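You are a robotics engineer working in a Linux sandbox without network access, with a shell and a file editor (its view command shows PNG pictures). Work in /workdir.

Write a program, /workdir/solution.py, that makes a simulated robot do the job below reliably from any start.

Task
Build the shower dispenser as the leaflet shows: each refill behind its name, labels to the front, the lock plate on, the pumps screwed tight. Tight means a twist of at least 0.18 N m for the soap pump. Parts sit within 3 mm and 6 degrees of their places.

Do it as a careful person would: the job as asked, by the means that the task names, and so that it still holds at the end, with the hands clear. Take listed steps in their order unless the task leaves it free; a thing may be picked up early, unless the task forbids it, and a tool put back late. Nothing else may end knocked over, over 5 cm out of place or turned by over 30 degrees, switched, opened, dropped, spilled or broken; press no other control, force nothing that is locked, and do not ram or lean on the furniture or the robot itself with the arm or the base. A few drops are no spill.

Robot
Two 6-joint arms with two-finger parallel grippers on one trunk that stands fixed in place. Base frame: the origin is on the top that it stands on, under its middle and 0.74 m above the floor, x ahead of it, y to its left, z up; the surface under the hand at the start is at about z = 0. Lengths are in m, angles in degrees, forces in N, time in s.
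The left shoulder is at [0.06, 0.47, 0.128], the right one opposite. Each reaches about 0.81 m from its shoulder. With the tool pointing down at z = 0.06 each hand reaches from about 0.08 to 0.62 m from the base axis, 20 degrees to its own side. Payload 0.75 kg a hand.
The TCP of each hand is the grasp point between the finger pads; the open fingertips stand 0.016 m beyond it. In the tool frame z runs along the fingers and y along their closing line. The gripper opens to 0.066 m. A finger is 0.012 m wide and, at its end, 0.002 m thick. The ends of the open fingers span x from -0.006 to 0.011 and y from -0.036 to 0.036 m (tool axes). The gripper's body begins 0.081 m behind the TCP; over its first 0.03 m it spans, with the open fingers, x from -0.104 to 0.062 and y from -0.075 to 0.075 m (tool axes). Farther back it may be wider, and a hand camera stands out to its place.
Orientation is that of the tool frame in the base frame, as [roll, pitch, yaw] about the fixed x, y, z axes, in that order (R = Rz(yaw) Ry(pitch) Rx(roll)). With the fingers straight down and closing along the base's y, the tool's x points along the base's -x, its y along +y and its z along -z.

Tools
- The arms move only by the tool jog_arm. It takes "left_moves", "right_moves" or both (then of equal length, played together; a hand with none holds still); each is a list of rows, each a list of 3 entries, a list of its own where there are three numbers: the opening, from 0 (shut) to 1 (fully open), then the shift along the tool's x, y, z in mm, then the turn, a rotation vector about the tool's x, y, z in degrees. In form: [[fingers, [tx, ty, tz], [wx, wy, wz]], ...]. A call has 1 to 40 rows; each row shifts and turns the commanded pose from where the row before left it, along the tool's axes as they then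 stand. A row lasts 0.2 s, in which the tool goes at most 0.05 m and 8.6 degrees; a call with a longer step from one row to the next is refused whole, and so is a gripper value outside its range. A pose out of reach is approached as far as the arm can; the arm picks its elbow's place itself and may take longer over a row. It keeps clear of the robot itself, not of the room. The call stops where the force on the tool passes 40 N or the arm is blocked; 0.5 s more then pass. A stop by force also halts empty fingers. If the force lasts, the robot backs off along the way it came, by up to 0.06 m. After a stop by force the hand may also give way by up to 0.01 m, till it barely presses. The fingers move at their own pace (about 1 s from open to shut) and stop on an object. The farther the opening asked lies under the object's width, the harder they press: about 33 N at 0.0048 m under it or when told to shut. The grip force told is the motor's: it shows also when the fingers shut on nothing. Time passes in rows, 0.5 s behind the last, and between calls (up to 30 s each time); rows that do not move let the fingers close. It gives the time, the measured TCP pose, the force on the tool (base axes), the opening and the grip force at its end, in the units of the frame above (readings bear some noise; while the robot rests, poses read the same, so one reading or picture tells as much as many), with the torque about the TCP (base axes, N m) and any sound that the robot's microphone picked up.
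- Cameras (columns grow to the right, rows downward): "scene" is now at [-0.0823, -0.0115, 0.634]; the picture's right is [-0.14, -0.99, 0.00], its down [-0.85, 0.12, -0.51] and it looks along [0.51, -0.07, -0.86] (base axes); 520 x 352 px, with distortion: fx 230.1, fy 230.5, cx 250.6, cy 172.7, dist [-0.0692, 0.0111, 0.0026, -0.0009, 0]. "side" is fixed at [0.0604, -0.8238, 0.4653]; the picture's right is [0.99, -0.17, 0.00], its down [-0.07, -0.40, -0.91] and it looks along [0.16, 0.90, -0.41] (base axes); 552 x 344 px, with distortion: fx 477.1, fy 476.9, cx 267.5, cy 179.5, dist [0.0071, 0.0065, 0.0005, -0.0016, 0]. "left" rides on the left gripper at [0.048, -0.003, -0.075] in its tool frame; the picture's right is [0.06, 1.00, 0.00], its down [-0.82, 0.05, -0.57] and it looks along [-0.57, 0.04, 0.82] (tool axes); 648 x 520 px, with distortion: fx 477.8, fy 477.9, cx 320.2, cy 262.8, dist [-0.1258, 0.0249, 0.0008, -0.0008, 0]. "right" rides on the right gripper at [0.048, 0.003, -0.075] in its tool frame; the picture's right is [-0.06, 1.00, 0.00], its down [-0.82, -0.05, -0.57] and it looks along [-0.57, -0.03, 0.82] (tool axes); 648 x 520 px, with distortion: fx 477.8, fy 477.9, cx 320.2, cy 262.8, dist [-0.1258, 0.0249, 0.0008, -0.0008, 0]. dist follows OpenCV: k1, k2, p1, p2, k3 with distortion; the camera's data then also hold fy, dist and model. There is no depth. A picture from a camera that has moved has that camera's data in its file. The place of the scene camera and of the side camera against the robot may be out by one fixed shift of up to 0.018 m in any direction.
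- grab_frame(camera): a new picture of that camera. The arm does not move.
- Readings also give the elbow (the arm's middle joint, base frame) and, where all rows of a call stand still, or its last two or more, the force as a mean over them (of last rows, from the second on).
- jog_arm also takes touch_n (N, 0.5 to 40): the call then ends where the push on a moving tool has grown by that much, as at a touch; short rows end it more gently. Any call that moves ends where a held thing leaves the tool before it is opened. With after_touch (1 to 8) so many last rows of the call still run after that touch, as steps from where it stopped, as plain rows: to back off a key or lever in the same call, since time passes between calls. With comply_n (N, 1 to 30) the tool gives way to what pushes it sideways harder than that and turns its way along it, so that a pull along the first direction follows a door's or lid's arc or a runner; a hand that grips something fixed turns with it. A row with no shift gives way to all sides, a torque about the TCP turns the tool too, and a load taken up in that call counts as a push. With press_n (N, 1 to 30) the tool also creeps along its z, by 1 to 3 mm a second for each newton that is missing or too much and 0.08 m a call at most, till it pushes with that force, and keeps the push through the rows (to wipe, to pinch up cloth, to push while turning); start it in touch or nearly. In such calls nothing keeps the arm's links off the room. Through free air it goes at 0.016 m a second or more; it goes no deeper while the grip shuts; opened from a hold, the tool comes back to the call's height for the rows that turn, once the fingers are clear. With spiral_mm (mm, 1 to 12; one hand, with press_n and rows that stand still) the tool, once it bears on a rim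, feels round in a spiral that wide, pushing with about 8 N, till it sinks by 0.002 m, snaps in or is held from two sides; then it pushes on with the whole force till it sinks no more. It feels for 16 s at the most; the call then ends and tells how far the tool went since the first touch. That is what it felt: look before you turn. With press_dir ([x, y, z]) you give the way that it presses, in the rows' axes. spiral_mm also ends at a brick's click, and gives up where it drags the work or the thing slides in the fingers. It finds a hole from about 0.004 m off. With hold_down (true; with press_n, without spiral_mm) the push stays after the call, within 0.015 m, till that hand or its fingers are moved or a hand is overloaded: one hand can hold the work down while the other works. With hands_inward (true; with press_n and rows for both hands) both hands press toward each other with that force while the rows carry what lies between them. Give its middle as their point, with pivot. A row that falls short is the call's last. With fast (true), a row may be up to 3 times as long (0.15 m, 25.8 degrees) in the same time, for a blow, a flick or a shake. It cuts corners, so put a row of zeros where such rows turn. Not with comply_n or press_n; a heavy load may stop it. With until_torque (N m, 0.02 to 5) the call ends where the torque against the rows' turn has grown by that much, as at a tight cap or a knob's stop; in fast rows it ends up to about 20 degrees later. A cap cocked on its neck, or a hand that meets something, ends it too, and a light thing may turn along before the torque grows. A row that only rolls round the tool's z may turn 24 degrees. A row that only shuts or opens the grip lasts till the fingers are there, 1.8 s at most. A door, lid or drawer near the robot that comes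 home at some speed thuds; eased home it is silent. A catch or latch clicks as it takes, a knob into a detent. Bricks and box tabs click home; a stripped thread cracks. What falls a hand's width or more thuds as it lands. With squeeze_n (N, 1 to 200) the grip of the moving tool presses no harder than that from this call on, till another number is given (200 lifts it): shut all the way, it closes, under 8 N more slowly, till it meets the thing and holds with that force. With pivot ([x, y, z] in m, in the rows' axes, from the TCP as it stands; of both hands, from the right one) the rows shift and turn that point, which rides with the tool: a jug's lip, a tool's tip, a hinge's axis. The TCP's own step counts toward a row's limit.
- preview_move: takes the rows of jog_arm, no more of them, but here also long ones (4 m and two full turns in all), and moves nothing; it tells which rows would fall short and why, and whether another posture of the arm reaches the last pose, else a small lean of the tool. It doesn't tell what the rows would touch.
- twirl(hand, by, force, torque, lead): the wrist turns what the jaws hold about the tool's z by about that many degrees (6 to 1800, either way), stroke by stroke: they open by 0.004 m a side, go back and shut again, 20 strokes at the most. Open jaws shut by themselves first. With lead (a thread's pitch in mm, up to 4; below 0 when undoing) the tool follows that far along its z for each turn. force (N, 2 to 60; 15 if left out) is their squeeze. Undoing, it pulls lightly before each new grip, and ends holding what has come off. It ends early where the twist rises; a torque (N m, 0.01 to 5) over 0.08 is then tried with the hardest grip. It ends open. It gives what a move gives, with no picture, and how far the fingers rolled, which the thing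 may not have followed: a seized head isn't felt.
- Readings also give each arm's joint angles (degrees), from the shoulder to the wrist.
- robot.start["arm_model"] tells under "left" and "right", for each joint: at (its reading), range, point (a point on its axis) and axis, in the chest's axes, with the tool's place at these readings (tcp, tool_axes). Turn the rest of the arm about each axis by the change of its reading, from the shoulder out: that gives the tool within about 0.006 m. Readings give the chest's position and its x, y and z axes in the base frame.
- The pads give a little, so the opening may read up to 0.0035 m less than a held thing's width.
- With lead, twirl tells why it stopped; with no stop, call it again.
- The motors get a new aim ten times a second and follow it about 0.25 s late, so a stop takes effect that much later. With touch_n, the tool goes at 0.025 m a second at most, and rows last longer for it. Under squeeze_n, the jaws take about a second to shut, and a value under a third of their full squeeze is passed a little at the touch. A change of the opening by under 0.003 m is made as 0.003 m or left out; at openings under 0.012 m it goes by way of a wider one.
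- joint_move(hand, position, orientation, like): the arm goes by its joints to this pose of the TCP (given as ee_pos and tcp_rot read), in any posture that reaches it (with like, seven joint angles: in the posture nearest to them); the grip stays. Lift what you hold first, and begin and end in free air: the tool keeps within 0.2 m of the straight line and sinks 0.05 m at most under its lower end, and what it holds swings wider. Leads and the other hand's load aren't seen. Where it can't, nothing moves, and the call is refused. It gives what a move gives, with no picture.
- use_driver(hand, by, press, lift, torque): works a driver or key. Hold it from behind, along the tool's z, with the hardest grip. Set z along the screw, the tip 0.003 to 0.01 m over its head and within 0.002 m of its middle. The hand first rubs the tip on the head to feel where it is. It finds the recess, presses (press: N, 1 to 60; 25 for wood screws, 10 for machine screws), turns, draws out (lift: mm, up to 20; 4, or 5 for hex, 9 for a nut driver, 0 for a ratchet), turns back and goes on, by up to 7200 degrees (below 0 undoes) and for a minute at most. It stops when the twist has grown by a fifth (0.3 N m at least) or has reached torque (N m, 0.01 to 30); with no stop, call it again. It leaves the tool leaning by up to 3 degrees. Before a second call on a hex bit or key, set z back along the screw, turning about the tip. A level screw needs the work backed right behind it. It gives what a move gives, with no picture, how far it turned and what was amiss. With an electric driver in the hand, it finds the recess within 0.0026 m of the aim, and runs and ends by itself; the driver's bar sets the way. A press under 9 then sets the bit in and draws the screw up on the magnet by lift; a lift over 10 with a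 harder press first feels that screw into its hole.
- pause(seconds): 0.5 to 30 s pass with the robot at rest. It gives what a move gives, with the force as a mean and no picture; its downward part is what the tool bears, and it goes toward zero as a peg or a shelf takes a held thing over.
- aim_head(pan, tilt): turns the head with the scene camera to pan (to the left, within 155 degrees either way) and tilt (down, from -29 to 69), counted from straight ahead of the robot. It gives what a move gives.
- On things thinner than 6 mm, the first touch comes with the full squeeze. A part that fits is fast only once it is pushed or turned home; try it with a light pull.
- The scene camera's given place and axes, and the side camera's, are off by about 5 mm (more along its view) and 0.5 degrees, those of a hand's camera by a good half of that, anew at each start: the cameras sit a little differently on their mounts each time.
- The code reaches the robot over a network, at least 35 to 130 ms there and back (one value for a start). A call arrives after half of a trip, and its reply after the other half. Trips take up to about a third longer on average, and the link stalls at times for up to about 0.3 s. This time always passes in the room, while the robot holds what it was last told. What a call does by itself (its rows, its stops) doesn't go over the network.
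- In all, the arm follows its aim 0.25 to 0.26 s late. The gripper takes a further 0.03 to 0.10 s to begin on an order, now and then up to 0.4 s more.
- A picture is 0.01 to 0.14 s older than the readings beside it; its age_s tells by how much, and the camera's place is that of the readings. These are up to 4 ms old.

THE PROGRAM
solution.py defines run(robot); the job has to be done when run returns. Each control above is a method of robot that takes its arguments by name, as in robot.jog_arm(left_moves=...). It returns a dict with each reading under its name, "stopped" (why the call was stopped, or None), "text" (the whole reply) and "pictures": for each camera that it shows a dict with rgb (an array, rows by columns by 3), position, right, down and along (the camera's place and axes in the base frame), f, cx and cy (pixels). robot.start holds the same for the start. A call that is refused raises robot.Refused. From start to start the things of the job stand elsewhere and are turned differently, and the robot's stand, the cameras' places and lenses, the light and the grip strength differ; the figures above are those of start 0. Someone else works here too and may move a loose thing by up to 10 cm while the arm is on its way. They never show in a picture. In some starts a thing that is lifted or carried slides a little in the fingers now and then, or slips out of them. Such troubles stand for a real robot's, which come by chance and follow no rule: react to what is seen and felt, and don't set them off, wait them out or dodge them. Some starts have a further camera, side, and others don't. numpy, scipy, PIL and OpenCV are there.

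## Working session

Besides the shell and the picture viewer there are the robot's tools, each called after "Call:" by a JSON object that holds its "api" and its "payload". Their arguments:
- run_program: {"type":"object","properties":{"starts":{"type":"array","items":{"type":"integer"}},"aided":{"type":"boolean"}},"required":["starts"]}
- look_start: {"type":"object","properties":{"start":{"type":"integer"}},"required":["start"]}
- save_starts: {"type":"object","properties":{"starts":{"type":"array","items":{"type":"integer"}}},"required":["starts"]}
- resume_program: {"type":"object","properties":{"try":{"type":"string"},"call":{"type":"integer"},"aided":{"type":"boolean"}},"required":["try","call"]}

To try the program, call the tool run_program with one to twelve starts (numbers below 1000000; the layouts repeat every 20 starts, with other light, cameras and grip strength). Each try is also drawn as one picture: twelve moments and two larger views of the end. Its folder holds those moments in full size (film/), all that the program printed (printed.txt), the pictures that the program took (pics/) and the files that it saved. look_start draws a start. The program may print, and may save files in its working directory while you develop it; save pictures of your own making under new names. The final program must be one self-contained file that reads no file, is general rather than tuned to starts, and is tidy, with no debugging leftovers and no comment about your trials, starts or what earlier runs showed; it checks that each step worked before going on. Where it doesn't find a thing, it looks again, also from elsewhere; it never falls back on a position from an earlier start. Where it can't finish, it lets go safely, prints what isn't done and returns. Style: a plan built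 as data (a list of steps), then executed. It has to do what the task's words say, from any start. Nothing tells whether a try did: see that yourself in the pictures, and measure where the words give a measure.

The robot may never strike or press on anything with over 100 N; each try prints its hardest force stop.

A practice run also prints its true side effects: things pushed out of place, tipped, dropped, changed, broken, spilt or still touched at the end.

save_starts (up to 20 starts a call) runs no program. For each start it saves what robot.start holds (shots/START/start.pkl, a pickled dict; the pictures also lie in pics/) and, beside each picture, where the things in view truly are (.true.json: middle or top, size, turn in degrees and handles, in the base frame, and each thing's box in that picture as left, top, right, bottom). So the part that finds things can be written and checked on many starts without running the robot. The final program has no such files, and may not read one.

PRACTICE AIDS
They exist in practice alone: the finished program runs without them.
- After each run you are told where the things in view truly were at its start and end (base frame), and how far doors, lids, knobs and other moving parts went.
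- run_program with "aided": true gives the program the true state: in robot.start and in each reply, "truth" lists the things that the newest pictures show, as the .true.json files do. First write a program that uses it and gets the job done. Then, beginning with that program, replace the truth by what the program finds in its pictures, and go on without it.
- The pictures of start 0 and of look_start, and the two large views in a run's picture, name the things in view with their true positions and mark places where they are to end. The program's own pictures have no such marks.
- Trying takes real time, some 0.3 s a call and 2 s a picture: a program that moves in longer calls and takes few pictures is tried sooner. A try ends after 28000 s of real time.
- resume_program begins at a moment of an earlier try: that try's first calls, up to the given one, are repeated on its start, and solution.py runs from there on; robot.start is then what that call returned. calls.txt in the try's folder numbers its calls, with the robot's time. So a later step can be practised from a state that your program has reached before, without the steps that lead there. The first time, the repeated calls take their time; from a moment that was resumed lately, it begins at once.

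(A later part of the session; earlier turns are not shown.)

```bash
cd /workdir && cat src/a_base.py src/b_shapes.py src/c_vision.py
```

```text
import contextlib
import copy
import functools
import itertools
from dataclasses import dataclass

import cv2
import numpy as np

# ---------------------------------------------------------------- geometry

X, Y, Z = np.eye(3)
MM = 0.001
DEG = np.pi / 180


def unit(v):
    v = np.asarray(v, float)
    return v / np.maximum(np.linalg.norm(v, axis=-1, keepdims=True), 1e-12)


def dot(a, b):
    return np.einsum("...i,...i", a, b)


def wrap(angle):
    return (angle + np.pi) % (2 * np.pi) - np.pi


def rot(vector):
    """Rotation matrix of a rotation vector."""
    return cv2.Rodrigues(np.array(vector, float))[0]


def rotvec(R):
    skew = np.array([R[2, 1] - R[1, 2], R[0, 2] - R[2, 0], R[1, 0] - R[0, 1]]) / 2
    if np.trace(R) > 0:
        return unit(skew) * np.arctan2(np.linalg.norm(skew), (np.trace(R) - 1) / 2)
    return cv2.Rodrigues(np.ascontiguousarray(R))[0].ravel()


def pose(p=(0, 0, 0), R=np.eye(3)):
    T = np.eye(4)
    T[:3, :3], T[:3, 3] = R, p
    return T


def turned(vector):
    return pose(R=rot(vector))


def inv(T):
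    return pose(-T[:3, 3] @ T[:3, :3], T[:3, :3].T)


def apply(T, points):
    return np.asarray(points) @ T[:3, :3].T + T[:3, 3]


def exp(d):
    """Pose of a shift and a rotation vector."""
    return pose(d[:3], rot(d[3:]))


def log(T):
    return np.r_[T[:3, 3], rotvec(T[:3, :3])]


def adjoint(T):
    """Takes a small motion from the frame T to the frame that T is given in."""
    A = np.zeros((6, 6))
    A[:3, :3] = A[3:, 3:] = T[:3, :3]
    A[:3, 3:] = np.cross(T[:3, 3], T[:3, :3].T).T
    return A


def raised(T, height):
    return pose(height * Z) @ T


def about(point, vector):
    """The motion that turns by a rotation vector about a point."""
    return pose(point) @ turned(vector) @ pose(-point)


def heading(R):
    """The part of a rotation that turns about z."""
    return np.arctan2(R[1, 0] - R[0, 1], R[0, 0] + R[1, 1])


def angle_between(a, b):
    return np.arccos(np.clip(dot(a, b), -1, 1))


def apart(A, B):
    """The distance and the angle between two poses."""
    way = log(inv(A) @ B)
    return np.linalg.norm(way[:3]), np.linalg.norm(way[3:])


def cheapest(entries, count=None):
    """Entries that begin with a cost, in its order."""
    return sorted(entries, key=lambda entry: entry[0])[:count]


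def spread(x, y, z, rx, ry, rz):
    """Standard deviations of a pose, given in mm and degrees."""
    return np.array([x * MM, y * MM, z * MM, rx * DEG, ry * DEG, rz * DEG])


# ---------------------------------------------------------------- arm kinematics

DOWN = turned(np.pi * Y)
UPPER_ARM = np.array([0.0595, 0, 0.300])
FOREARM = 0.300
WRIST_TO_TCP = 0.1997
JOINT_RANGE = DEG * np.array([[-170, 170], [-100, 66], [25, 165], [-165, 165], [15, 121], [-169, 169]])
JOINT_STOPS = JOINT_RANGE + DEG * np.array([[-2, 2], [-2, 2], [-6, 2], [-2, 2], [-2, 2], [-2, 2]])
SHOULDER = {"left": np.array([0.06, 0.47, 0.128]), "right": np.array([0.06, -0.47, 0.128])}


def chain(side, q):
    """The tool's pose, the joints' axes and a point on each axis."""
    R, axes = np.eye(3), []
    turns = []
    for axis, angle in zip((Z, Y, Y, Z, Y, Z), q):
        axes.append(R @ axis)
        R = R @ rot(axis * angle)
        turns.append(R)
    shoulder = SHOULDER[side]
    elbow = shoulder + turns[1] @ UPPER_ARM
    wrist = elbow + FOREARM * turns[2][:, 2]
    points = [shoulder, shoulder, elbow, wrist, wrist, wrist]
    return pose(wrist + WRIST_TO_TCP * R[:, 2], R), np.array(axes), np.array(points)


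def forward(side, q):
    return chain(side, q)[0]


def inverse(side, T):
    """Joint angles, elbow up; the elbow comes out straight where T is out of reach."""
    wrist = T[:3, 3] - WRIST_TO_TCP * T[:3, 2] - SHOULDER[side]
    upper, crank = np.linalg.norm(UPPER_ARM), np.arctan2(UPPER_ARM[0], UPPER_ARM[2])
    bend = np.arccos(np.clip((wrist @ wrist - upper ** 2 - FOREARM ** 2) / (2 * upper * FOREARM), -1, 1))
    waist = np.arctan2(wrist[1], wrist[0])
    lift = (np.arctan2(np.hypot(*wrist[:2]), wrist[2]) - crank
            - np.arctan2(FOREARM * np.sin(bend), upper + FOREARM * np.cos(bend)))
    M = (rot(Z * waist) @ rot(Y * (lift + bend + crank))).T @ T[:3, :3]
    return np.array([waist, lift, bend + crank, np.arctan2(M[1, 2], M[0, 2]),
                     np.arccos(np.clip(M[2, 2], -1, 1)), np.arctan2(M[2, 1], -M[2, 0])])


def room_in_joints(q, limits=JOINT_RANGE):
    """How far the joints are from their limits; below 0 beyond them."""
    return min((q - limits[:, 0]).min(), (limits[:, 1] - q).min())


# ---------------------------------------------------------------- shapes of the things (mm)

OUTLINE, CREASE, MARK = range(3)
ANY = np.zeros(3)
DARK = -unit([1, 1, 1])
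CREAM = unit([1, 0.45, -0.2])


class Shape:
    """Edge samples to match in pictures, and solids that hide things and are to be avoided.

    An edge sample has a place, a direction, the normals of its two faces, a rounding radius
    and a tint: the way in which the colour inside the edge differs from the one outside.
    """

    def __init__(self, tint):
        self.tint, self.table, self.boxes, self.cylinders = tint, np.zeros((0, 18)), [], []

    def edge(self, points, along, normal_a, normal_b, kind, radius=0, tint=None, weight=1):
        columns = (points * MM, along, normal_a, normal_b, self.tint if tint is None else tint,
                   (kind, radius * MM, weight))
        self.table = np.r_[self.table, np.hstack([np.broadcast_to(c, points.shape) for c in columns])]

    def line(self, a, b, normal_a, normal_b, kind, count, **more):
        a, b = np.array(a, float), np.array(b, float)
        shares = (np.arange(count)[:, None] + 0.5) / max(count, 1)
        self.edge(a + shares * (b - a), unit(b - a), normal_a, normal_b, kind, **more)

    def ring(self, centre, size, up, kind, count, **more):
        angles = (np.arange(count) + 0.5) * 2 * np.pi / count
        out = np.c_[np.cos(angles), np.sin(angles), np.zeros(count)]
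        self.edge(centre + size * out, np.cross(Z, out), up * Z, out, kind, **more)

    def patch(self, centre, u, v, normal, counts, **more):
        for (a, b), count, sign in ((s, n, k) for s, n in zip(((u, v), (v, u)), counts) for k in (-1, 1)):
            middle = centre + sign * b
            self.line(middle - 0.9 * a, middle + 0.9 * a, normal, sign * unit(b), MARK, count, **more)

    def rod(self, x, radius, bottom, top, count, trim=(1, 1), **more):
        self.cylinders.append(np.array([x, radius, bottom, top]) * MM)
        for a, b in ((X, Y), (Y, -X), (-X, -Y), (-Y, X)):
            self.line((x, 0, bottom + trim[0]), (x, 0, top - trim[1]), a, b, OUTLINE, count, radius=radius, **more)

    def box(self, low, high, counts=(0, 0, 0), kind=CREASE, radii=(0, 0, 0), trim=0, underside=True, **more):
        low, high, axes = np.array(low, float), np.array(high, float), np.eye(3)
        self.boxes.append((low * MM, high * MM, max(radii) * MM))
        for i, sj, sk in itertools.product(range(3), (-1, 1), (-1, 1)):
            j, k = (i + 1) % 3, (i + 2) % 3
            normal_a, normal_b = sj * axes[j], sk * axes[k]
            if underside or normal_a[2] + normal_b[2] >= 0:
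                middle = (low + high) / 2 + (normal_a + normal_b) * ((high - low) / 2 - radii[i])
                half = axes[i] * ((high - low)[i] / 2 - max(trim, radii[j], radii[k]))
                self.line(middle - half, middle + half, normal_a, normal_b, kind, counts[i], radius=radii[i], **more)

    def edges(self, eye):
        """Edge points as seen from eye, with their outward direction and whether they show."""
        centre, along, normal_a, normal_b, tint = np.hsplit(self.table[:, :15], 5)
        kind, radius, weight = self.table[:, 15:].T
        across = eye - centre - dot(eye - centre, along)[:, None] * along
        out = np.cross(along, unit(across))
        out *= np.where(dot(out, normal_a + normal_b) < 0, -1, 1)[:, None]
        sine = np.minimum(radius / np.maximum(np.linalg.norm(across, axis=1), 1e-6), 0.9)[:, None]
        out = out * np.sqrt(1 - sine ** 2) + unit(across) * sine
        points = centre + radius[:, None] * out
        sight = unit(eye - points)
        face_a, face_b = dot(sight, normal_a), dot(sight, normal_b)
        outline, mark = face_a * face_b < 0, kind == MARK
        shows = np.select([kind == OUTLINE, mark], [outline, face_a > 0.15], np.maximum(face_a, face_b) > 0.03)
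        off_surface = np.where(mark[:, None], normal_a, np.where(outline[:, None], out, normal_a + normal_b))
        plain = outline | mark
        return {"points": points, "along": along, "out": np.where(mark[:, None], normal_b, out),
                "probe": points + 1.2 * MM * off_surface, "tint": tint * plain[:, None],
                "weight": weight * np.where(plain, 1, 0.5), "shows": shows & (abs(dot(sight, along)) < 0.98)}

    def hides(self, points, eye):
        """Which points have a solid between them and the eye."""
        ray = eye - points + 1e-9
        hidden = np.zeros(len(points), bool)
        for low, high, radius in self.boxes:
            inset = 0.3 * radius * (X + Y)
            a, b = (low + inset - points) / ray, (high - inset - points) / ray
            hidden |= np.maximum(np.minimum(a, b).max(1), 0) < np.minimum(np.maximum(a, b).min(1), 1)
        for x, radius, bottom, top in self.cylinders:
            start, flat = points[:, :2] - (x, 0), ray[:, :2]
            square = dot(flat, flat)
            middle = -dot(start, flat) / square
            half = np.sqrt(np.maximum(middle ** 2 - (dot(start, start) - radius ** 2) / square, 0))
            a, b = (bottom - points[:, 2]) / ray[:, 2], (top - points[:, 2]) / ray[:, 2]
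            hidden |= (np.maximum(np.maximum(middle - half, np.minimum(a, b)), 0)
                       < np.minimum(np.minimum(middle + half, np.maximum(a, b)), 1))
        return hidden

    def bounds(self):
        """The lowest and the highest corner of each solid."""
        return np.array([box[:2] for box in self.boxes]
                        + [((x - r, -r, bottom), (x + r, r, top)) for x, r, bottom, top in self.cylinders])

    def corners(self):
        return np.array([list(itertools.product(*bounds.T)) for bounds in self.bounds()])

    def centre(self):
        bounds = self.bounds()
        return (bounds.min((0, 1)) + bounds.max((0, 1))) / 2

    def near(self, points, margin):
        """Which points lie within a margin of the box round all solids."""
        bounds = self.bounds()
        return ((points > bounds.min((0, 1)) - margin) & (points < bounds.max((0, 1)) + margin)).all(-1)

    def distance(self, points):
        """Signed distance of points from the solids."""
        gaps = [(abs(points - (low + high) / 2) - (high - low) / 2 + radius, radius)
                for low, high, radius in self.boxes]
        gaps += [(np.c_[np.hypot(points[:, 0] - x, points[:, 1]) - radius,
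                        abs(points[:, 2] - (bottom + top) / 2) - (top - bottom) / 2], 0)
                 for x, radius, bottom, top in self.cylinders]
        return np.min([np.linalg.norm(np.maximum(gap, 0), axis=1) + np.minimum(gap.max(1), 0) - radius
                       for gap, radius in gaps], axis=0)


PITCH = 80
POCKETS = (-PITCH, 0, PITCH)
POST = 128
POCKET_FLOOR = 14
POST_SHOULDER = 113.6
NECK_TOP = 119
STAND_HOLES = (-65, 0, 65)
SIGN = {"height": 20.75, "out": 42, "half": (28, 9), "least": 0.3}
LABEL = {"height": 63.6, "out": 23.9, "half": (13, 20), "least": 1}
REFILLS = {
    "shampoo": {"tint": unit([1, -0.1, -0.8]), "hue": (0.77, 0.21)},
    "body wash": {"tint": unit([-0.6, 0.45, -0.7]), "hue": (0.18, 0.57)},
    "conditioner": {"tint": CREAM, "hue": (0.4, 0.34)},
}


def refill_of_hue(hue):
    return min(REFILLS, key=lambda name: np.linalg.norm(hue - REFILLS[name]["hue"]))


def holder_shape(sides=(), filled=()):
    """The holder, with its name signs on the given sides along y and the rims of its empty pockets."""
    shape = Shape(DARK)
    shape.box((-144.7, -42, 3), (144.7, 42, 39.75), (50, 16, 6), trim=3)
    shape.boxes[0][1][2] = 38.2 * MM
    for x in POCKETS:
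        if x not in filled:
            shape.patch((x, 0, 38.2), 24.65 * X, 24.65 * Y, Z, (8, 8))
        for side in sides:
            shape.patch((x, side * SIGN["out"], SIGN["height"]), 35 * X, 12.8 * Z, side * Y, (8, 3), tint=ANY)
    for x in (-POST, POST):
        shape.rod(x, 6.95, 39.75, POST_SHOULDER, 12, trim=(10, 2), tint=ANY)
        shape.rod(x, 4, POST_SHOULDER, 137, 5, trim=(2, 1), tint=ANY)
        shape.ring((x, 0, POST_SHOULDER), 6.95, 1, CREASE, 12, tint=ANY, weight=0.5)
    return shape


def bottle_shape(tint=ANY):
    shape = Shape(tint)
    shape.box((-23.9, -23.9, -0.5), (23.9, 23.9, 99.6), (10, 10, 22), OUTLINE, (4, 4, 6.7))
    shape.rod(0, 10.4, 99.6, NECK_TOP, 5, trim=(3, 2), tint=ANY, weight=0.5)
    shape.ring((0, 0, NECK_TOP), 10.4, 1, OUTLINE, 24, tint=ANY, weight=0.5)
    shape.ring((0, 0, 118), 7.3, 1, MARK, 20, tint=DARK)
    return shape


def plate_shape(tint=ANY):
    shape = Shape(tint)
    shape.box((-139.8, -20.7, 0), (139.8, 20.7, 6), (50, 8, 0), trim=2, underside=False)
    for x, size, count in ((0, 13, 24), (PITCH, 13, 24), (-PITCH, 13, 24), (POST, 5, 12), (-POST, 5, 12)):
        shape.ring((x, 0, 6), size, 1, MARK, count, tint=-tint)
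    return shape


def pump_shape(tint=ANY):
    shape = Shape(tint)
    for radius, bottom, top, count in ((15.4, 75.3, 92.7, 32), (10.3, 105.3, 114.9, 24)):
        shape.rod(0, radius, bottom, top, 6)
        shape.ring((0, 0, bottom), radius, -1, OUTLINE, count)
        shape.ring((0, 0, top), radius, 1, OUTLINE, count)
    shape.box((-4.3, -28.7, 108.9), (4.3, -9, 115.2), (3, 7, 2), OUTLINE, (1, 1, 1))
    shape.rod(0, 3, 0, 75.3, 14, trim=(2, 12), tint=-tint)
    shape.ring((0, 0, 0), 3, -1, OUTLINE, 8, tint=-tint)
    return shape


def stand_shape():
    shape = Shape(CREAM)
    shape.box((-21.75, -84.8, 7), (21.75, 84.8, 74), (8, 24, 8), trim=3, underside=False, weight=0.5)
    shape.box((-45, -90, 0), (45, 90, 7), (18, 40, 0), OUTLINE, trim=8)
    return shape


def leaflet_shape():
    """The leaflet's board; the room behind it counts as solid."""
    shape = Shape(CREAM)
    shape.box((-210, 0, 0), (210, 3, 303), (40, 0, 30), OUTLINE, trim=5)
    shape.boxes[0][1][1] = 120 * MM
    return shape


def finger_shape(opening):
    """The outline of both fingers, in the tool's frame."""
    shape = Shape(DARK)
    for sign in (-1, 1):
        for a, b, out, count in (((8, -0.05, 15.85), (0.5, -0.13, 15.7), -Y, 8),
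                                 ((8.8, 2.67, 13.8), (13.52, 13.21, -10), X, 16),
                                 ((-3.54, 0.43, 10), (-18.14, 4.53, -30), -Y, 16)):
            a, b, out = (v * (1, sign, 1) for v in (a + opening / MM / 2 * Y, b + opening / MM / 2 * Y, out))
            shape.line(a, b, unit(X - Z), out, MARK, count)
    return shape


FINGER_HULLS = MM * np.array([
    [(9, 0, 16), (8.4, 2, 16), (-1, 0, 16), (20, 27, -42), (-24, 6, -46), (-24, 45, -46)],
< truncated lines 374-413 >
...   inner, outer = 6 * share, 2 + 27 * share
        radius = max((outer - inner) / 2, 1.5)
        balls.append(balls_in_box((-1 - 26 * share, inner, z), (9 + 11 * share, outer, z), radius))
    return np.vstack(balls)


def finger_balls(opening):
    balls = FINGER_BALLS + (0, opening / 2, 0, 0)
    return np.r_[balls, balls * (1, -1, 1, 1)]


FINGER_BALLS = one_finger()
HAND_BALLS = np.vstack([balls_in_box((-26, -77, -112), (18, 77, -76), 18),
                        balls_in_box((15, -14, -98), (62, 14, -70), 14),
                        balls_in_box((-36, -28, -225), (26, 28, -105), 29),
                        balls_in_box((-108, -24, -142), (-30, 24, -97), 20)]) + (0, 0, 0, 7 * MM)
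CARRIED_BALLS = {
    "bottle": np.r_[balls_in_box((-24.5, -24.5, 0), (24.5, 24.5, 100), 10), [[0, 0, 0.11, 0.011]]],
    "plate": balls_in_box((-141, -22, -1), (141, 22, 7), 5),
    "pump": np.r_[balls_in_box((-3, -3, 0), (3, 3, 78), 3), balls_in_box((-15, -15, 75), (15, 15, 116), 10),
                  balls_in_box((-4, -30, 108), (4, -9, 116), 4)],
}


# ---------------------------------------------------------------- matching shapes in pictures

FLATNESS = np.diag(spread(0.2, 0.2, 0.2, 0.15, 0.15, 0.15) ** 2)
TILE = 0.14
TILES = list(itertools.product(np.arange(-0.06, 0.66, TILE), np.arange(-0.49, 0.5, TILE)))


def picture_pose(picture):
    axes = np.array([picture["right"], picture["down"], picture["along"]], float).T
    u, _, vt = np.linalg.svd(axes)
    return pose(picture["position"], u @ vt)


def thinned(edges, count):
    some = np.unique(np.linspace(0, len(edges["points"]) - 1, count).astype(int))
    return {key: value[some] for key, value in edges.items()}


def hits(offset, strength, width):
    """For each edge point, from 0 to 1, how well the picture has an edge there."""
    return np.minimum(2 * strength, 1) * np.exp(-(offset / width) ** 2)


def best_fit(fits):
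    return max(filter(None, fits), key=lambda fit: fit["score"], default=None)


def hue_of(light):
    """The shares of red and green in most of the light."""
    light = np.median(light, axis=(0, 1))
    return light[:2] / light.sum()


def ink_in(light):
    """How much darker than their ground the darkest strokes in a patch are."""
    grey = light.mean(2)
    return 1 - np.percentile(cv2.GaussianBlur(grey, (0, 0), 1) / cv2.GaussianBlur(grey, (0, 0), 5), 4)


class View:
    """One picture, with its lens and the frame of its camera."""

    def __init__(self, picture, camera):
        rgb = np.asarray(picture["rgb"], np.float32)
        self.camera = camera
        self.colour = cv2.GaussianBlur(rgb, (0, 0), 1.2)
        self.light = cv2.GaussianBlur((rgb / 255) ** 2.2, (0, 0), 0.7)
        self.focal = np.float32([picture["f"], picture.get("fy", picture["f"])])
        self.centre = np.float32([picture["cx"], picture["cy"]])
        self.lens = np.float32(picture.get("dist", np.zeros(5)))
        self.free = np.zeros(rgb.shape[:2], np.uint8)
        self.free[4:-4, 4:-4] = 1

    def pixels(self, points):
        """Where points given in the camera's frame show."""
        x, y = (points[..., i] / np.maximum(points[..., 2], 1e-3) for i in (0, 1))
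        k1, k2, p1, p2 = self.lens[:4]
        r2 = np.minimum(x * x + y * y, 2.2)
        gain = 1 + k1 * r2 + k2 * r2 * r2
        return np.stack([x * gain + 2 * p1 * x * y + p2 * (r2 + 2 * x * x),
                         y * gain + 2 * p2 * x * y + p1 * (r2 + 2 * y * y)], -1) * self.focal + self.centre

    @staticmethod
    def read(image, pixels):
        """The image's values at a table of pixels."""
        return cv2.remap(image, pixels.astype(np.float32), None, cv2.INTER_LINEAR, borderMode=cv2.BORDER_REPLICATE)

    def cover(self, points, margin):
        """Leaves out of the picture the hull of these points (in the camera's frame)."""
        hull = cv2.convexHull(np.clip(self.pixels(points), -5000, 5000).round().astype(np.int32))
        cv2.fillConvexPoly(self.free, hull, 0)
        cv2.polylines(self.free, [hull], True, 0, 2 * margin)

    def cover_fingers(self, opening):
        for hull, sign in itertools.product(FINGER_HULLS, (-1, 1)):
            corners = (hull + opening / 2 * Y) * (1, sign, 1)
            points = np.linspace(corners[:, None], corners[None], 6).reshape(-1, 3)
            self.cover(apply(inv(self.camera.local), points), 6)

    def cover_balls(self, balls):
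        """Leaves out of the picture these balls (in the base frame)."""
        centres = apply(inv(self.camera.pose()), balls[:, :3])
        for centre, pixel, radius in zip(centres, self.pixels(centres), balls[:, 3]):
            if centre[2] > 0.05:
                size = self.focal[0] * (radius + 0.012) / centre[2]
                cv2.circle(self.free, np.clip(pixel, -5000, 5000).astype(int).tolist(), int(size), 0, -1)

    def without(self, things):
        """The same picture with these things left out."""
        view = copy.copy(self)
        view.free = self.free.copy()
        for thing in things:
            for corners in apply(inv(self.camera.pose()) @ thing.pose(), thing.shape.corners()):
                if (corners[:, 2] > 0.02).all():
                    view.cover(corners, 1)
        return view

    def shows(self, points, others):
        """Which points (in the camera's frame) are in the picture, with none of the others before them."""
        column, row = np.clip(self.pixels(points).round(), 0, np.subtract(self.free.shape[::-1], 1)).astype(int).T
        keep = (points[:, 2] > 0.02) & (self.free[row, column] > 0)
        for other, to_other in others:
            keep[keep] = ~other.hides(apply(to_other, points[keep]), to_other[:3, 3])
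        return keep

    def outline(self, shape, T, others=None):
        """The edge points that show when shape has the pose T in the camera's frame.

        Without others, only the shape itself hides any, and the picture has no bounds.
        """
        eye = inv(T)[:3, 3]
        edges = shape.edges(eye)
        keep = edges["shows"]
        if others is not None:
            keep &= self.shows(apply(T, edges["probe"]), others)
        keep[keep] = ~shape.hides(edges["probe"][keep], eye)
        edges = {key: value[keep] for key, value in edges.items()}
        edges["pixels"] = self.pixels(apply(T, edges["points"]))

        def slope(direction):
            return (self.pixels(apply(T, edges["points"] + 1e-5 * direction)) - edges["pixels"]) / 1e-5

        edges["tangent"] = unit(slope(edges["along"]))
        normal = edges["tangent"][:, ::-1] * (-1, 1)
        edges["normal"] = normal * np.where(dot(normal, slope(edges["out"])) < 0, -1, 1)[:, None]
        shift = np.stack([dot(slope(axis), edges["normal"]) for axis in (X, Y, Z)], 1)
        edges["jacobian"] = np.c_[shift, np.cross(edges["points"], shift)]
        return edges

    @staticmethod
    def contrast(inside, outside, tint):
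        """How strongly the colour steps, in the expected way where there is one."""
        step = inside - outside
        size = np.where(tint.any(-1), np.maximum(dot(step, tint), 0), 0.8 * np.sqrt(dot(step, step)))
        return size / np.sqrt(((inside + outside).mean(-1) / 2 + 20) / 100)

    def match(self, edges, reach, width):
        """For each edge point: the offset to the picture's edge along its normal, and that edge's strength."""
        steps = np.arange(-reach - 1, reach + 1.01, 0.5)
        line = edges["pixels"][:, None] + steps[:, None] * edges["normal"][:, None]
        light = sum(self.read(self.light, line + k * edges["tangent"][:, None]) for k in (-2, 0, 2)) / 3
        colour = 255 * light ** (1 / 2.2)
        size = self.contrast(colour[:, :-4], colour[:, 4:], edges["tint"][:, None])
        steps, rows = steps[2:-2], np.arange(len(line))
        peak = (size > np.roll(size, 1, 1)) & (size >= np.roll(size, -1, 1)) & (size > 4)
        peak[:, [0, -1]] = False
        strength = peak * size ** 2 / (size ** 2 + 100) * np.sqrt(size / (size.max(1, keepdims=True) + 1e-6))
        best = (strength / (1 + (steps / width) ** 2)).argmax(1)

        def summit(curve, i):
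            a, b, c = (curve[rows, np.clip(i + k, 0, len(steps) - 1)] for k in (-1, 0, 1))
            return steps[i] + np.clip(0.25 * (a - c) / np.minimum(a - 2 * b + c, -1e-9), -0.3, 0.3), b >= np.maximum(a, c)

        steepness = np.linalg.norm(light[:, :-4] - light[:, 4:], axis=2)
        near = abs(np.arange(len(steps)) - best[:, None]) <= 2
        exact, is_summit = summit(steepness, (steepness * near).argmax(1))
        return np.where(is_summit, exact, summit(size, best)[0]), strength[rows, best]

    def agreement(self, edges, points, gap):
        """For each row of places (in the camera's frame) for the edge points, how well the picture agrees."""
        pixels = self.pixels(points.astype(np.float32))
        sides = (self.read(self.colour, pixels + k * gap * edges["normal"]) for k in (-1, 1))
        size = self.contrast(*sides, edges["tint"].astype(np.float32))
        return (size / (size + 20) * self.read(self.free, pixels)) @ edges["weight"] / edges["weight"].sum()

    def search(self, edges, T, doubt):
        """A few motions within the doubt (a covariance) that bring the edges onto the picture's."""
        rng = np.random.default_rng(0)
        some = thinned(edges, 120)
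        root = np.linalg.cholesky(doubt)
        sway = np.percentile(np.linalg.norm(edges["jacobian"] @ root, axis=1), 80)
        best = np.zeros((1, 6))
        for scatter, gap in ((1.4, np.clip(sway / 3, 2, 14)), (0.4, np.clip(sway / 6, 2, 7)), (0.15, 3), (0.06, 2)):
            draws = np.r_[best, best[rng.integers(len(best), size=1500)] + scatter * rng.normal(size=(1500, 6))]
            motion = (draws @ root.T)[:, None]
            swing = np.cross(motion[..., 3:], some["points"])
            points = some["points"] + motion[..., :3] + swing + np.cross(motion[..., 3:], swing) / 2
            best = draws[np.argsort(0.002 * dot(draws, draws) - self.agreement(some, apply(T, points), gap))[:30]]
        chosen = []
        for motion in best @ root.T:
            if all(abs(edges["jacobian"] @ (motion - other)).mean() > 2 for other in chosen):
                chosen.append(motion)
        return chosen[:2]

    def refine(self, shape, T, doubt, others, motion):
        prior = np.linalg.inv(doubt)
        for reach, width in ((8, 4), (6, 2.5), (4, 1.5), (3, 1), (3, 1)):
            edges = self.outline(shape, T @ exp(motion), others)
            if len(edges["points"]) < 12:
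                return None
            offset, strength = self.match(edges, reach, width)
            weighted = edges["jacobian"].T * edges["weight"] * strength / (width ** 2 + offset ** 2)
            information = weighted @ edges["jacobian"]
            change = np.linalg.solve(information + prior, weighted @ offset - prior @ motion)
            motion = log(exp(motion) @ exp(change))
        found = hits(offset, strength, 1.3)
        return {"pose": T @ exp(motion), "edges": edges, "count": len(found),
                "information": information, "slope": weighted @ offset - information @ change,
                "score": found @ edges["weight"] / edges["weight"].sum() - 0.003 * motion @ prior @ motion}

    def spin(self, shape, T, others):
        """The pose T turned about its z till most of the outline is found."""
        def found(P):
            edges = self.outline(shape, P, others)
            return (hits(*self.match(edges, 4, 2), 2) - 0.3).sum() if len(edges["points"]) else 0

        return max((T @ turned(Z * turn * DEG) for turn in range(-90, 91, 5)), key=found)

    def fit(self, shape, T, doubt, others=()):
        """The best fit of shape near the pose T in the camera's frame; None if too little of it shows."""
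        edges = self.outline(shape, T, others)
        if len(edges["points"]) < 20:
            return None
        starts = [np.zeros(6)]
        if np.percentile(dot(edges["jacobian"] @ doubt, edges["jacobian"]), 80) > 2.5 ** 2:
            starts += self.search(edges, T, doubt)
        best = best_fit(self.refine(shape, T, doubt, others, motion) for motion in starts)
        if best and doubt[5, 5] > (15 * DEG) ** 2:
            motion = log(inv(T) @ self.spin(shape, best["pose"], others))
            best = best_fit([best, self.refine(shape, T, doubt, others, motion)])
        return best

    def share(self, shape, fit):
        """How much of the shape's outline a fit could see."""
        return fit["count"] / len(self.outline(shape, fit["pose"])["points"])

    def scan(self, shape, attitudes, step, tiles=TILES, ground=None):
        """Poses of shape in these attitudes, a grid step apart, from the one that agrees best downward.

        With a ground, each pose is lifted till it rests on that.
        """
        to_camera = inv(self.camera.pose())
        ticks = np.arange(-TILE / 2, TILE / 2, step) + step / 2
        shifts = np.array(list(itertools.product(ticks, ticks, [0])))
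        found = []
        for x, y in tiles:
            spots = apply(to_camera, shifts + (x, y, 0))
            if not self.shows(spots, ()).any():
                continue
            gap = np.clip(step * self.focal[0] / spots[:, 2].mean(), 2, 14)
            for attitude in attitudes:
                T = pose((x, y, 0)) @ attitude
                edges = self.outline(shape, to_camera @ T)
                if len(edges["points"]) >= 20:
                    edges = thinned(edges, 48)
                    if ground:
                        shifts[:, 2] = ground.lift(apply(T, edges["points"]) + shifts[:, None] * (1, 1, 0))
                    points = apply(to_camera @ T, edges["points"]) + (shifts @ to_camera[:3, :3].T)[:, None]
                    scores = self.agreement(edges, points, gap)
                    found += [(scores[i], pose(shifts[i]) @ T) for i in np.argsort(-scores)[:2]]
        chosen = []
        for _, T in sorted(found, key=lambda entry: -entry[0])[:300]:
            if all(np.linalg.norm(log(inv(other) @ T) * (1, 1, 1, 0.05, 0.05, 0.05)) > 0.025 for other in chosen):
                chosen.append(T)
                yield T

    def inside(self, edges):
        """The light from just inside the edges."""
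        return self.read(self.light, (edges["pixels"] - 3 * edges["normal"])[None])

    def patch(self, T, field, others):
        """The light from a field that faces -y in the frame T (in the camera's); None if too little shows."""
        xs, zs = (np.arange(-size, size + 0.1, 0.5) for size in field["half"])
        points = apply(T, MM * np.stack(np.broadcast_arrays(xs, -field["out"], field["height"] + zs[:, None]), -1))
        probes = points[::4].reshape(-1, 3) - 2 * MM * T[:3, 1]
        columns = self.shows(probes, others).reshape(-1, len(xs)).all(0)
        if dot(T[:3, 1], unit(probes.mean(0))) > 0.35 and columns.mean() >= field["least"]:
            return self.read(self.light, self.pixels(points[:, columns]))
        return None
```

```bash
cd /workdir && sed -n 205,262p src/b_shapes.py; cat src/d_world.py src/e_room.py
```

```text
    for sign in (-1, 1):
        for a, b, out, count in (((8, -0.05, 15.85), (0.5, -0.13, 15.7), -Y, 8),
                                 ((8.8, 2.67, 13.8), (13.52, 13.21, -10), X, 16),
                                 ((-3.54, 0.43, 10), (-18.14, 4.53, -30), -Y, 16)):
            a, b, out = (v * (1, sign, 1) for v in (a + opening / MM / 2 * Y, b + opening / MM / 2 * Y, out))
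            shape.line(a, b, unit(X - Z), out, MARK, count)
    return shape


FINGER_HULLS = MM * np.array([
    [(9, 0, 16), (8.4, 2, 16), (-1, 0, 16), (20, 27, -42), (-24, 6, -46), (-24, 45, -46)],
    [(19, 4, -33), (19, 60, -33), (-10, 4, -30), (-24, 6, -46), (-24, 60, -46), (10, 60, -50)]])


def plain_shape(boxes=(), rods=()):
    shape = Shape(ANY)
    for low, high in boxes:
        shape.box(low, high)
    for x, radius, bottom, top in rods:
        shape.rod(x, radius, bottom, top, 0)
    return shape


ARM_BASE = plain_shape([((-190, -50, 0), (0, 50, 60))], [(0, 95, 0, 45), (0, 55, 45, 170)])
PLATE_REST = plain_shape([((-51, -34, -16), (-39, 34, -1)), ((39, -34, -16), (51, 34, -1)),
                          ((-39, -6, -16), (39, 6, -8))])
SPOUT = plain_shape([((-4.3, -28.7, 108.9), (4.3, -9, 115.2))])
FIXTURES = {
    "mast": ((0, 0, 0), plain_shape(rods=[(0, 50, 0, 110), (-25, 40, 110, 250), (-65, 42, 250, 400)])),
    "left base": (SHOULDER["left"] * (1, 1, 0), ARM_BASE),
    "right base": (SHOULDER["right"] * (1, 1, 0), ARM_BASE),
}
WALLS = {
    "left wall": ((0, 0.59, 0), plain_shape([((-500, 0, 0), (900, 300, 900))])),
    "right wall": ((0, -0.61, 0), plain_shape([((-500, -300, 0), (900, 0, 900))])),
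    "back wall": ((0.63, 0, 0), plain_shape([((0, -900, 0), (300, 900, 900))])),
}


def balls_in_box(low, high, radius):
    """Balls (x, y, z, radius; m) that fill a box given in mm."""
    ticks = [np.linspace(a + radius, b - radius, int(np.ceil((b - a - 2 * radius) / (1.5 * radius))) + 1)
             if b - a > 2 * radius else [(a + b) / 2] for a, b in zip(low, high)]
    return MM * np.array([(*point, radius) for point in itertools.product(*ticks)])


def one_finger():
    balls = []
    for z in (15, 10, 5, 0, -6, -13, -21, -30, -40, -52, -66):
        share = min((16 - z) / 58, 1)
        inner, outer = 6 * share, 2 + 27 * share
        radius = max((outer - inner) / 2, 1.5)
        balls.append(balls_in_box((-1 - 26 * share, inner, z), (9 + 11 * share, outer, z), radius))
    return np.vstack(balls)


def finger_balls(opening):
    balls = FINGER_BALLS + (0, opening / 2, 0, 0)
# ---------------------------------------------------------------- what is known of the room

PLAY = spread(0.4, 0.4, 0.4, 0.1, 0.1, 0.06)
EXACT = np.full(6, 1e-6)
PAD = np.array([0.002, 0, 0.008])


class Frame:
    """An uncertain pose relative to a parent frame (the table if there is none)."""

    def __init__(self, world, parent, local, sigma):
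        self.world, self.prior = world, (local, sigma)
        self.index = world.enrol(self)
        self.seat(parent, local, sigma)

    def seat(self, parent, local, sigma):
        """Gives the frame a new place, unrelated to what was known of it."""
        self.parent, self.local = parent, local
        self.world.covariance[self.index, :] = self.world.covariance[:, self.index] = 0
        self.loosen(sigma)

    def reset(self):
        self.seat(self.parent, *self.prior)

    def loosen(self, sigma):
        self.world.covariance[self.index, self.index] += np.diag(sigma ** 2)

    def pose(self):
        return self.parent.pose() @ self.local if self.parent else self.local

    def own_motion(self):
        return adjoint(self.pose())

    def jacobian(self):
        """How the frame moves with each unknown of the world."""
        J = self.parent.jacobian() if self.parent else np.zeros((6, len(self.world.covariance)))
        J[:, self.index] = self.own_motion()
        return J

    def correct(self, change):
        self.local = self.local @ exp(change)

    def root(self):
        return self.parent.root() if self.parent else self

    def rides_on(self, frame):
        return self is frame or (self.parent is not None and self.parent.rides_on(frame))


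class Joints(Frame):
    """The end of an arm; its unknowns are the offsets of the joints' readings."""

    def __init__(self, world, side):
        self.side, self.offsets, self.angles = side, np.zeros(6), np.zeros(6)
        foot = Frame(world, None, pose(SHOULDER[side]), spread(5, 5, 3, 0.4, 0.4, 0.1))
        super().__init__(world, foot, np.eye(4), DEG * np.array([0.7, 0.6, 0.6, 2.5, 2.5, 2.5]))

    def reset(self):
        super().reset()
        self.offsets = np.zeros(6)

    def footing(self):
        return self.parent.pose() @ pose(-SHOULDER[self.side])

    def pose_at(self, angles):
        return self.footing() @ forward(self.side, angles + self.offsets)

    def pose(self):
        return self.pose_at(self.angles)

    def angles_for(self, T):
        """The readings at which the tool truly has the pose T."""
        return inverse(self.side, inv(self.footing()) @ T) - self.offsets

    def own_motion(self):
        _, axes, points = chain(self.side, self.angles + self.offsets)
        return adjoint(self.footing()) @ np.c_[np.cross(points, axes), axes].T

    def correct(self, change):
        self.offsets = self.offsets + change


@dataclass(eq=False)
class Place:
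    """Where a thing rests: on what, how, how deep it sits in it, and how surely it takes that pose."""
    parent: Frame | None
    local: np.ndarray
    sigma: np.ndarray
    depth: float = 0
    cost: float = 0

    def pose(self):
        return self.parent.pose() @ self.local if self.parent else self.local


class Thing(Frame):
    """A thing in the room."""

    def __init__(self, world, name, kind, shape):
        self.name, self.kind, self.shape = name, kind, shape
        self.place, self.strayed = None, False
        super().__init__(world, None, np.eye(4), EXACT)

    def put(self, place):
        self.place = place
        self.seat(place.parent, place.local, place.sigma)

    def lose(self):
        self.local, self.place, self.parent = self.pose(), None, None
        self.strayed = self.kind in CARRIED_BALLS

    def reset(self):
        if self.kind not in ("fixture", "wall") and not self.parent:
            self.place = None

    def held(self):
        return self.parent is not None and not isinstance(self.parent, Thing)

    def play(self, sigma):
        """The covariance of doubts along the table's axes; in a hand, along the tool's and about the pads."""
        return doubt_from(inv(self.local) @ pose(PAD), sigma) if self.held() else level_doubt(self.pose(), sigma)

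    def loosen(self, sigma):
        self.world.covariance[self.index, self.index] += self.play(sigma)

    def middle(self):
        return apply(self.pose(), self.shape.centre())


def doubt_from(T, sigma):
    """The covariance of doubts along the axes of T, in the frame that T is given in."""
    return adjoint(T) * sigma ** 2 @ adjoint(T).T


def level_doubt(T, sigma):
    """The covariance, in the frame T, of doubts along the table's axes."""
    return doubt_from(pose(R=T[:3, :3].T), sigma)


class World:
    """A Kalman filter over the errors of arms and cameras and the poses of the things."""

    def __init__(self):
        self.frames, self.covariance = [], np.zeros((0, 0))

    def enrol(self, frame):
        self.frames.append(frame)
        self.covariance = np.pad(self.covariance, (0, 6))
        return slice(len(self.covariance) - 6, len(self.covariance))

    def state(self):
        return self.covariance.copy(), [vars(frame).copy() for frame in self.frames]

    def restore(self, state):
        self.covariance = state[0].copy()
        for frame, values in zip(self.frames, state[1]):
            vars(frame).update(values)

    def things(self):
        return [frame for frame in self.frames if isinstance(frame, Thing) and frame.place]

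    @staticmethod
    def relation(frame, camera):
        """The frame's pose as the camera sees it, and how that changes with the unknowns."""
        T = frame.pose()
        return inv(camera.pose()) @ T, adjoint(inv(T)) @ (frame.jacobian() - camera.jacobian())

    def doubt(self, frame, camera):
        J = self.relation(frame, camera)[1]
        return J @ self.covariance @ J.T + FLATNESS

    def vagueness(self, place, thing):
        """How unsure it is where a place is, as seen from a thing: the largest level deviation."""
        A = adjoint(inv(place.local))[:2]
        return np.sqrt(np.linalg.eigvalsh(A @ self.doubt(place.parent, thing) @ A.T)[-1])

    def screens(self, view, thing, T=None):
        """The other things, each with the way from the camera's frame to its own, were the thing at T."""
        eye = view.camera.pose()
        moved = eye if T is None else thing.pose() @ inv(T) @ eye
        return [(other.shape, inv(other.pose()) @ (moved if other.rides_on(thing) else eye))
                for other in self.things() if other is not thing and other.kind != "wall"]

    def fit(self, view, thing, extra=np.zeros(6)):
        return view.fit(thing.shape, self.relation(thing, view.camera)[0],
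                        self.doubt(thing, view.camera) + thing.play(extra), self.screens(view, thing))

    def learn(self, frame, camera, fit):
        """Takes a fit of the frame's shape into the filter."""
        H, done = fit["information"], np.zeros(len(self.covariance))
        for _ in range(3):
            T, J = self.relation(frame, camera)
            cross = self.covariance @ J.T
            gain = cross @ np.linalg.inv(np.eye(6) + H @ (J @ cross + FLATNESS))
            change = gain @ (fit["slope"] + H @ (log(inv(T) @ fit["pose"]) + J @ done)) - done
            for other in self.frames:
                other.correct(change[other.index])
            done += change
        self.covariance -= gain @ H @ cross.T
        self.covariance = (self.covariance + self.covariance.T) / 2


# ---------------------------------------------------------------- the things of the job and their places

ON_TABLE = spread(3, 3, 0.2, 0.1, 0.1, 2)
ASKEW = spread(5, 5, 8, 8, 8, 8)
LYING = turned(X * np.pi / 2)
COLLAR = 0.087
LOOSE_PUMP, TIGHT_PUMP = 0.038, 0.032
INKED = 0.12


def spun(T, turn, step):
    """A pose turned about the vertical, step by step, through that many degrees."""
    return [turned(Z * angle * DEG) @ T for angle in range(0, turn, step)]


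def tumbled(thing, rng):
    """Attitudes, at random, in which a fallen thing may lean on others."""
    count, most = {"bottle": (900, 120), "plate": (1800, 55), "pump": (1500, 130)}[thing.kind]
    return [turned(Z * yaw) @ turned(X * tilt) @ turned(Z * roll) @ pose(-thing.shape.centre())
            for yaw, tilt, roll in DEG * rng.uniform(0, (360, most, 360), (count, 3))]


LAID = {"bottle": [pose(0.0239 * Z) @ LYING @ T for T in spun(pose(-0.05 * Z), 360, 90)],
        "plate": [np.eye(4)],
        "pump": [pose(0.0154 * Z) @ LYING @ turned(Z * roll * DEG) @ pose(-COLLAR * Z) for roll in (-67, 67)]}
# The ways in which a thing lies on the table: its attitudes, the grid step to try them at, and their doubt.
RESTS = {
    "leaflet": [(spun(turned(Z * -135 * DEG) @ turned(X * -30 * DEG), 90, 4), 0.012, spread(3, 3, 2, 1, 1, 2))],
    "holder": [(spun(np.eye(4), 180, 5), 0.01, ON_TABLE)],
    "stand": [(spun(np.eye(4), 180, 9), 0.01, ON_TABLE)],
    "bottle": [(spun(np.eye(4), 90, 18), 0.008, ON_TABLE),
               (spun(LAID["bottle"][0], 360, 12), 0.008, spread(3, 3, 2, 2, 2, 3))],
    "plate": [(spun(pose(height * Z), 180, 5), 0.008, spread(3, 3, 2, 2, 2, 2)) for height in (0.016, 0)],
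    "pump": [(spun(T, 360, 12), 0.006, spread(3, 3, 3, 6, 6, 6)) for T in LAID["pump"]],
}
SOUGHT = {"lock plate": plate_shape(CREAM), "pump": pump_shape(DARK),
          **{name: bottle_shape(refill["tint"]) for name, refill in REFILLS.items()}}


class Ground:
    """The heights of the table and of the things on it."""
    CELL, CORNER = 0.003, np.array([-0.3, -0.75])

    def __init__(self, things):
        self.heights = np.zeros((500, 400), np.float32)
        solids = [corners for thing in things for corners in apply(thing.pose(), thing.shape.corners())]
        for corners in sorted(solids, key=lambda corners: corners[:, 2].max()):
            cv2.fillConvexPoly(self.heights, cv2.convexHull(self.cells(corners)), corners[:, 2].max())
        self.heights = cv2.erode(self.heights, np.ones((3, 3)))

    def cells(self, points):
        return np.clip((points[..., :2] - self.CORNER) / self.CELL, 0, (399, 499)).astype(np.int32)

    def lift(self, points):
        """How far each row of points has to rise to rest on the ground."""
        cells = self.cells(points)
        return (self.heights[cells[..., 1], cells[..., 0]] - points[..., 2]).max(-1)


class Room(World):
    """All things, and the places that they can take."""

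    def __init__(self):
        super().__init__()
        for kind, table in (("fixture", FIXTURES), ("wall", WALLS)):
            for name, (position, shape) in table.items():
                Thing(self, name, kind, shape).put(Place(None, pose(position), EXACT))
        self.leaflet = Thing(self, "leaflet", "leaflet", leaflet_shape())
        self.holder = Thing(self, "holder", "holder", holder_shape())
        self.stand = Thing(self, "pump stand", "stand", stand_shape())
        self.bottles = [Thing(self, name, "bottle", bottle_shape()) for name in REFILLS]
        self.plate = Thing(self, "lock plate", "plate", plate_shape())
        self.pumps = [Thing(self, "pump", "pump", pump_shape()) for _ in REFILLS]
        self.plate_rest = Thing(self, "plate rest", "fixture", PLATE_REST)
        self.parts = [self.leaflet, self.holder, self.stand, *self.bottles, self.plate, *self.pumps]
        self.front = None
        self.pocket_of = {}
        self.ink = {bottle: {} for bottle in self.bottles}

    def note_found(self, thing):
        """A bottle that is found anew may show any face; a plate that is found raised lies on its rest."""
        if thing.kind == "bottle":
            self.ink[thing] = {}
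        if thing is self.plate and not self.plate_rest.place and thing.parent is None and thing.pose()[2, 3] > 0.008:
            self.plate_rest.put(Place(None, thing.pose(), EXACT))

    def redraw_holder(self):
        """Fits the holder's shape to what is known of its front and to what stands in it."""
        filled = [PITCH * round(bottle.local[0, 3] / MM / PITCH) for bottle in self.bottles
                  if bottle.parent is self.holder]
        self.holder.shape = holder_shape([] if self.front is None else [-np.cos(self.front)], filled)

    def label_turn(self, bottle):
        """The turn from a bottle's -y face to the one with its label; None while that isn't known."""
        ink = {face: np.median(readings) for face, readings in self.ink[bottle].items()}
        inked = [face for face in ink if ink[face] > INKED]
        unread = [face for face in range(4) if face not in ink]
        if inked or len(unread) == 1:
            return np.pi / 2 * (max(inked, key=ink.get) if inked else unread[0])
        return None

    def pocket(self, x, turn):
        return Place(self.holder, pose(MM * np.array([x, 0, POCKET_FLOOR])) @ turned(Z * turn),
                     spread(1, 1, 2, 1, 1, 1.5), 0.026)

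    def own_pocket(self, bottle):
        return self.pocket(self.pocket_of[bottle.name], self.front - self.label_turn(bottle))

    def plate_seat(self, turn):
        return Place(self.holder, pose(POST_SHOULDER * MM * Z) @ turned(Z * turn), spread(1, 1, 3, 1, 1, 1), 0.024)

    def neck(self, bottle, turn, cost=0):
        """The place of a loose pump on a bottle, its spout turned that far from the front."""
        turn += self.front - heading(bottle.local)
        return Place(bottle, pose(LOOSE_PUMP * Z) @ turned(Z * turn), spread(1, 1, 3, 1.5, 1.5, 5), 0.081, cost)

    def stand_holes(self, pump):
        """The free holes of the stand, each with several ways for the spout to point."""
        taken = [other.local[1, 3] for other in self.pumps if other is not pump and other.parent is self.stand]
        return [Place(self.stand, pose((0, y * MM, 0.012)) @ turned(Z * turn * DEG), spread(2, 2, 1, 2, 2, 12), 0.062)
                for y in STAND_HOLES if all(abs(y * MM - other) > 0.03 for other in taken)
                for turn in range(0, 360, 30)]

    def pump_on(self, bottle):
        return next((pump for pump in self.pumps if pump.parent is bottle), None)

    def pinned(self, thing):
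        """Whether a part that was put on later keeps a thing in the holder."""
        over = {"bottle": self.plate.parent is self.holder, "plate": any(map(self.pump_on, self.bottles))}
        return thing.parent is self.holder and over[thing.kind]

    def sockets(self, thing):
        """The places on other things in which a thing may be found."""
        places = []
        if thing.kind == "pump" and self.stand.place:
            places += self.stand_holes(thing)
        if self.front is not None and self.holder.place:
            if thing.kind == "pump":
                places += [self.neck(bottle, turn * DEG) for bottle in self.bottles for turn in range(0, 360, 20)
                           if bottle.parent is self.holder and self.pump_on(bottle) in (None, thing)]
            if thing.kind == "bottle":
                places += [self.pocket(x, 0) for x in POCKETS]
            if thing.kind == "plate":
                places += [self.plate_seat(0)]
        return places

    def gap(self, thing, T):
        """How far a thing's edges, at the pose T, are from all else."""
        points = apply(T, thing.shape.table[::3, :3])
        return min(other.shape.distance(apply(inv(other.pose()), points)).min()
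                   for other in self.things() if not other.rides_on(thing))

    def spots(self, thing, attitude):
        """Free places on the table for a thing in this attitude, the near and roomy ones first."""
        places = []
        for x, y in itertools.product(np.arange(0.08, 0.45, 0.04), np.arange(-0.32, 0.37, 0.04)):
            for T in pose((x, y, 0)) @ spun(attitude, 360, 45):
                gap = self.gap(thing, T)
                if gap > 0.02:
                    cost = 2 * apart(T, thing.pose())[0] + 1.5 * max(1 - gap / 0.08, 0)
                    places.append(Place(None, T, spread(3, 3, 1, 1, 1, 3), 0, cost))
        return sorted(places, key=lambda place: place.cost)

    def stops(self, thing):
        """Places at which a thing can be set down upright to be taken anew."""
        return self.stand_holes(thing) if thing.kind == "pump" else self.spots(thing, np.eye(4))

    def beds(self, thing):
        """Places at which a thing can be laid down, on the side that is lowest now."""
        return self.spots(thing, max(LAID[thing.kind], key=lambda T: dot(T[2, :3], thing.pose()[2, :3])))
```

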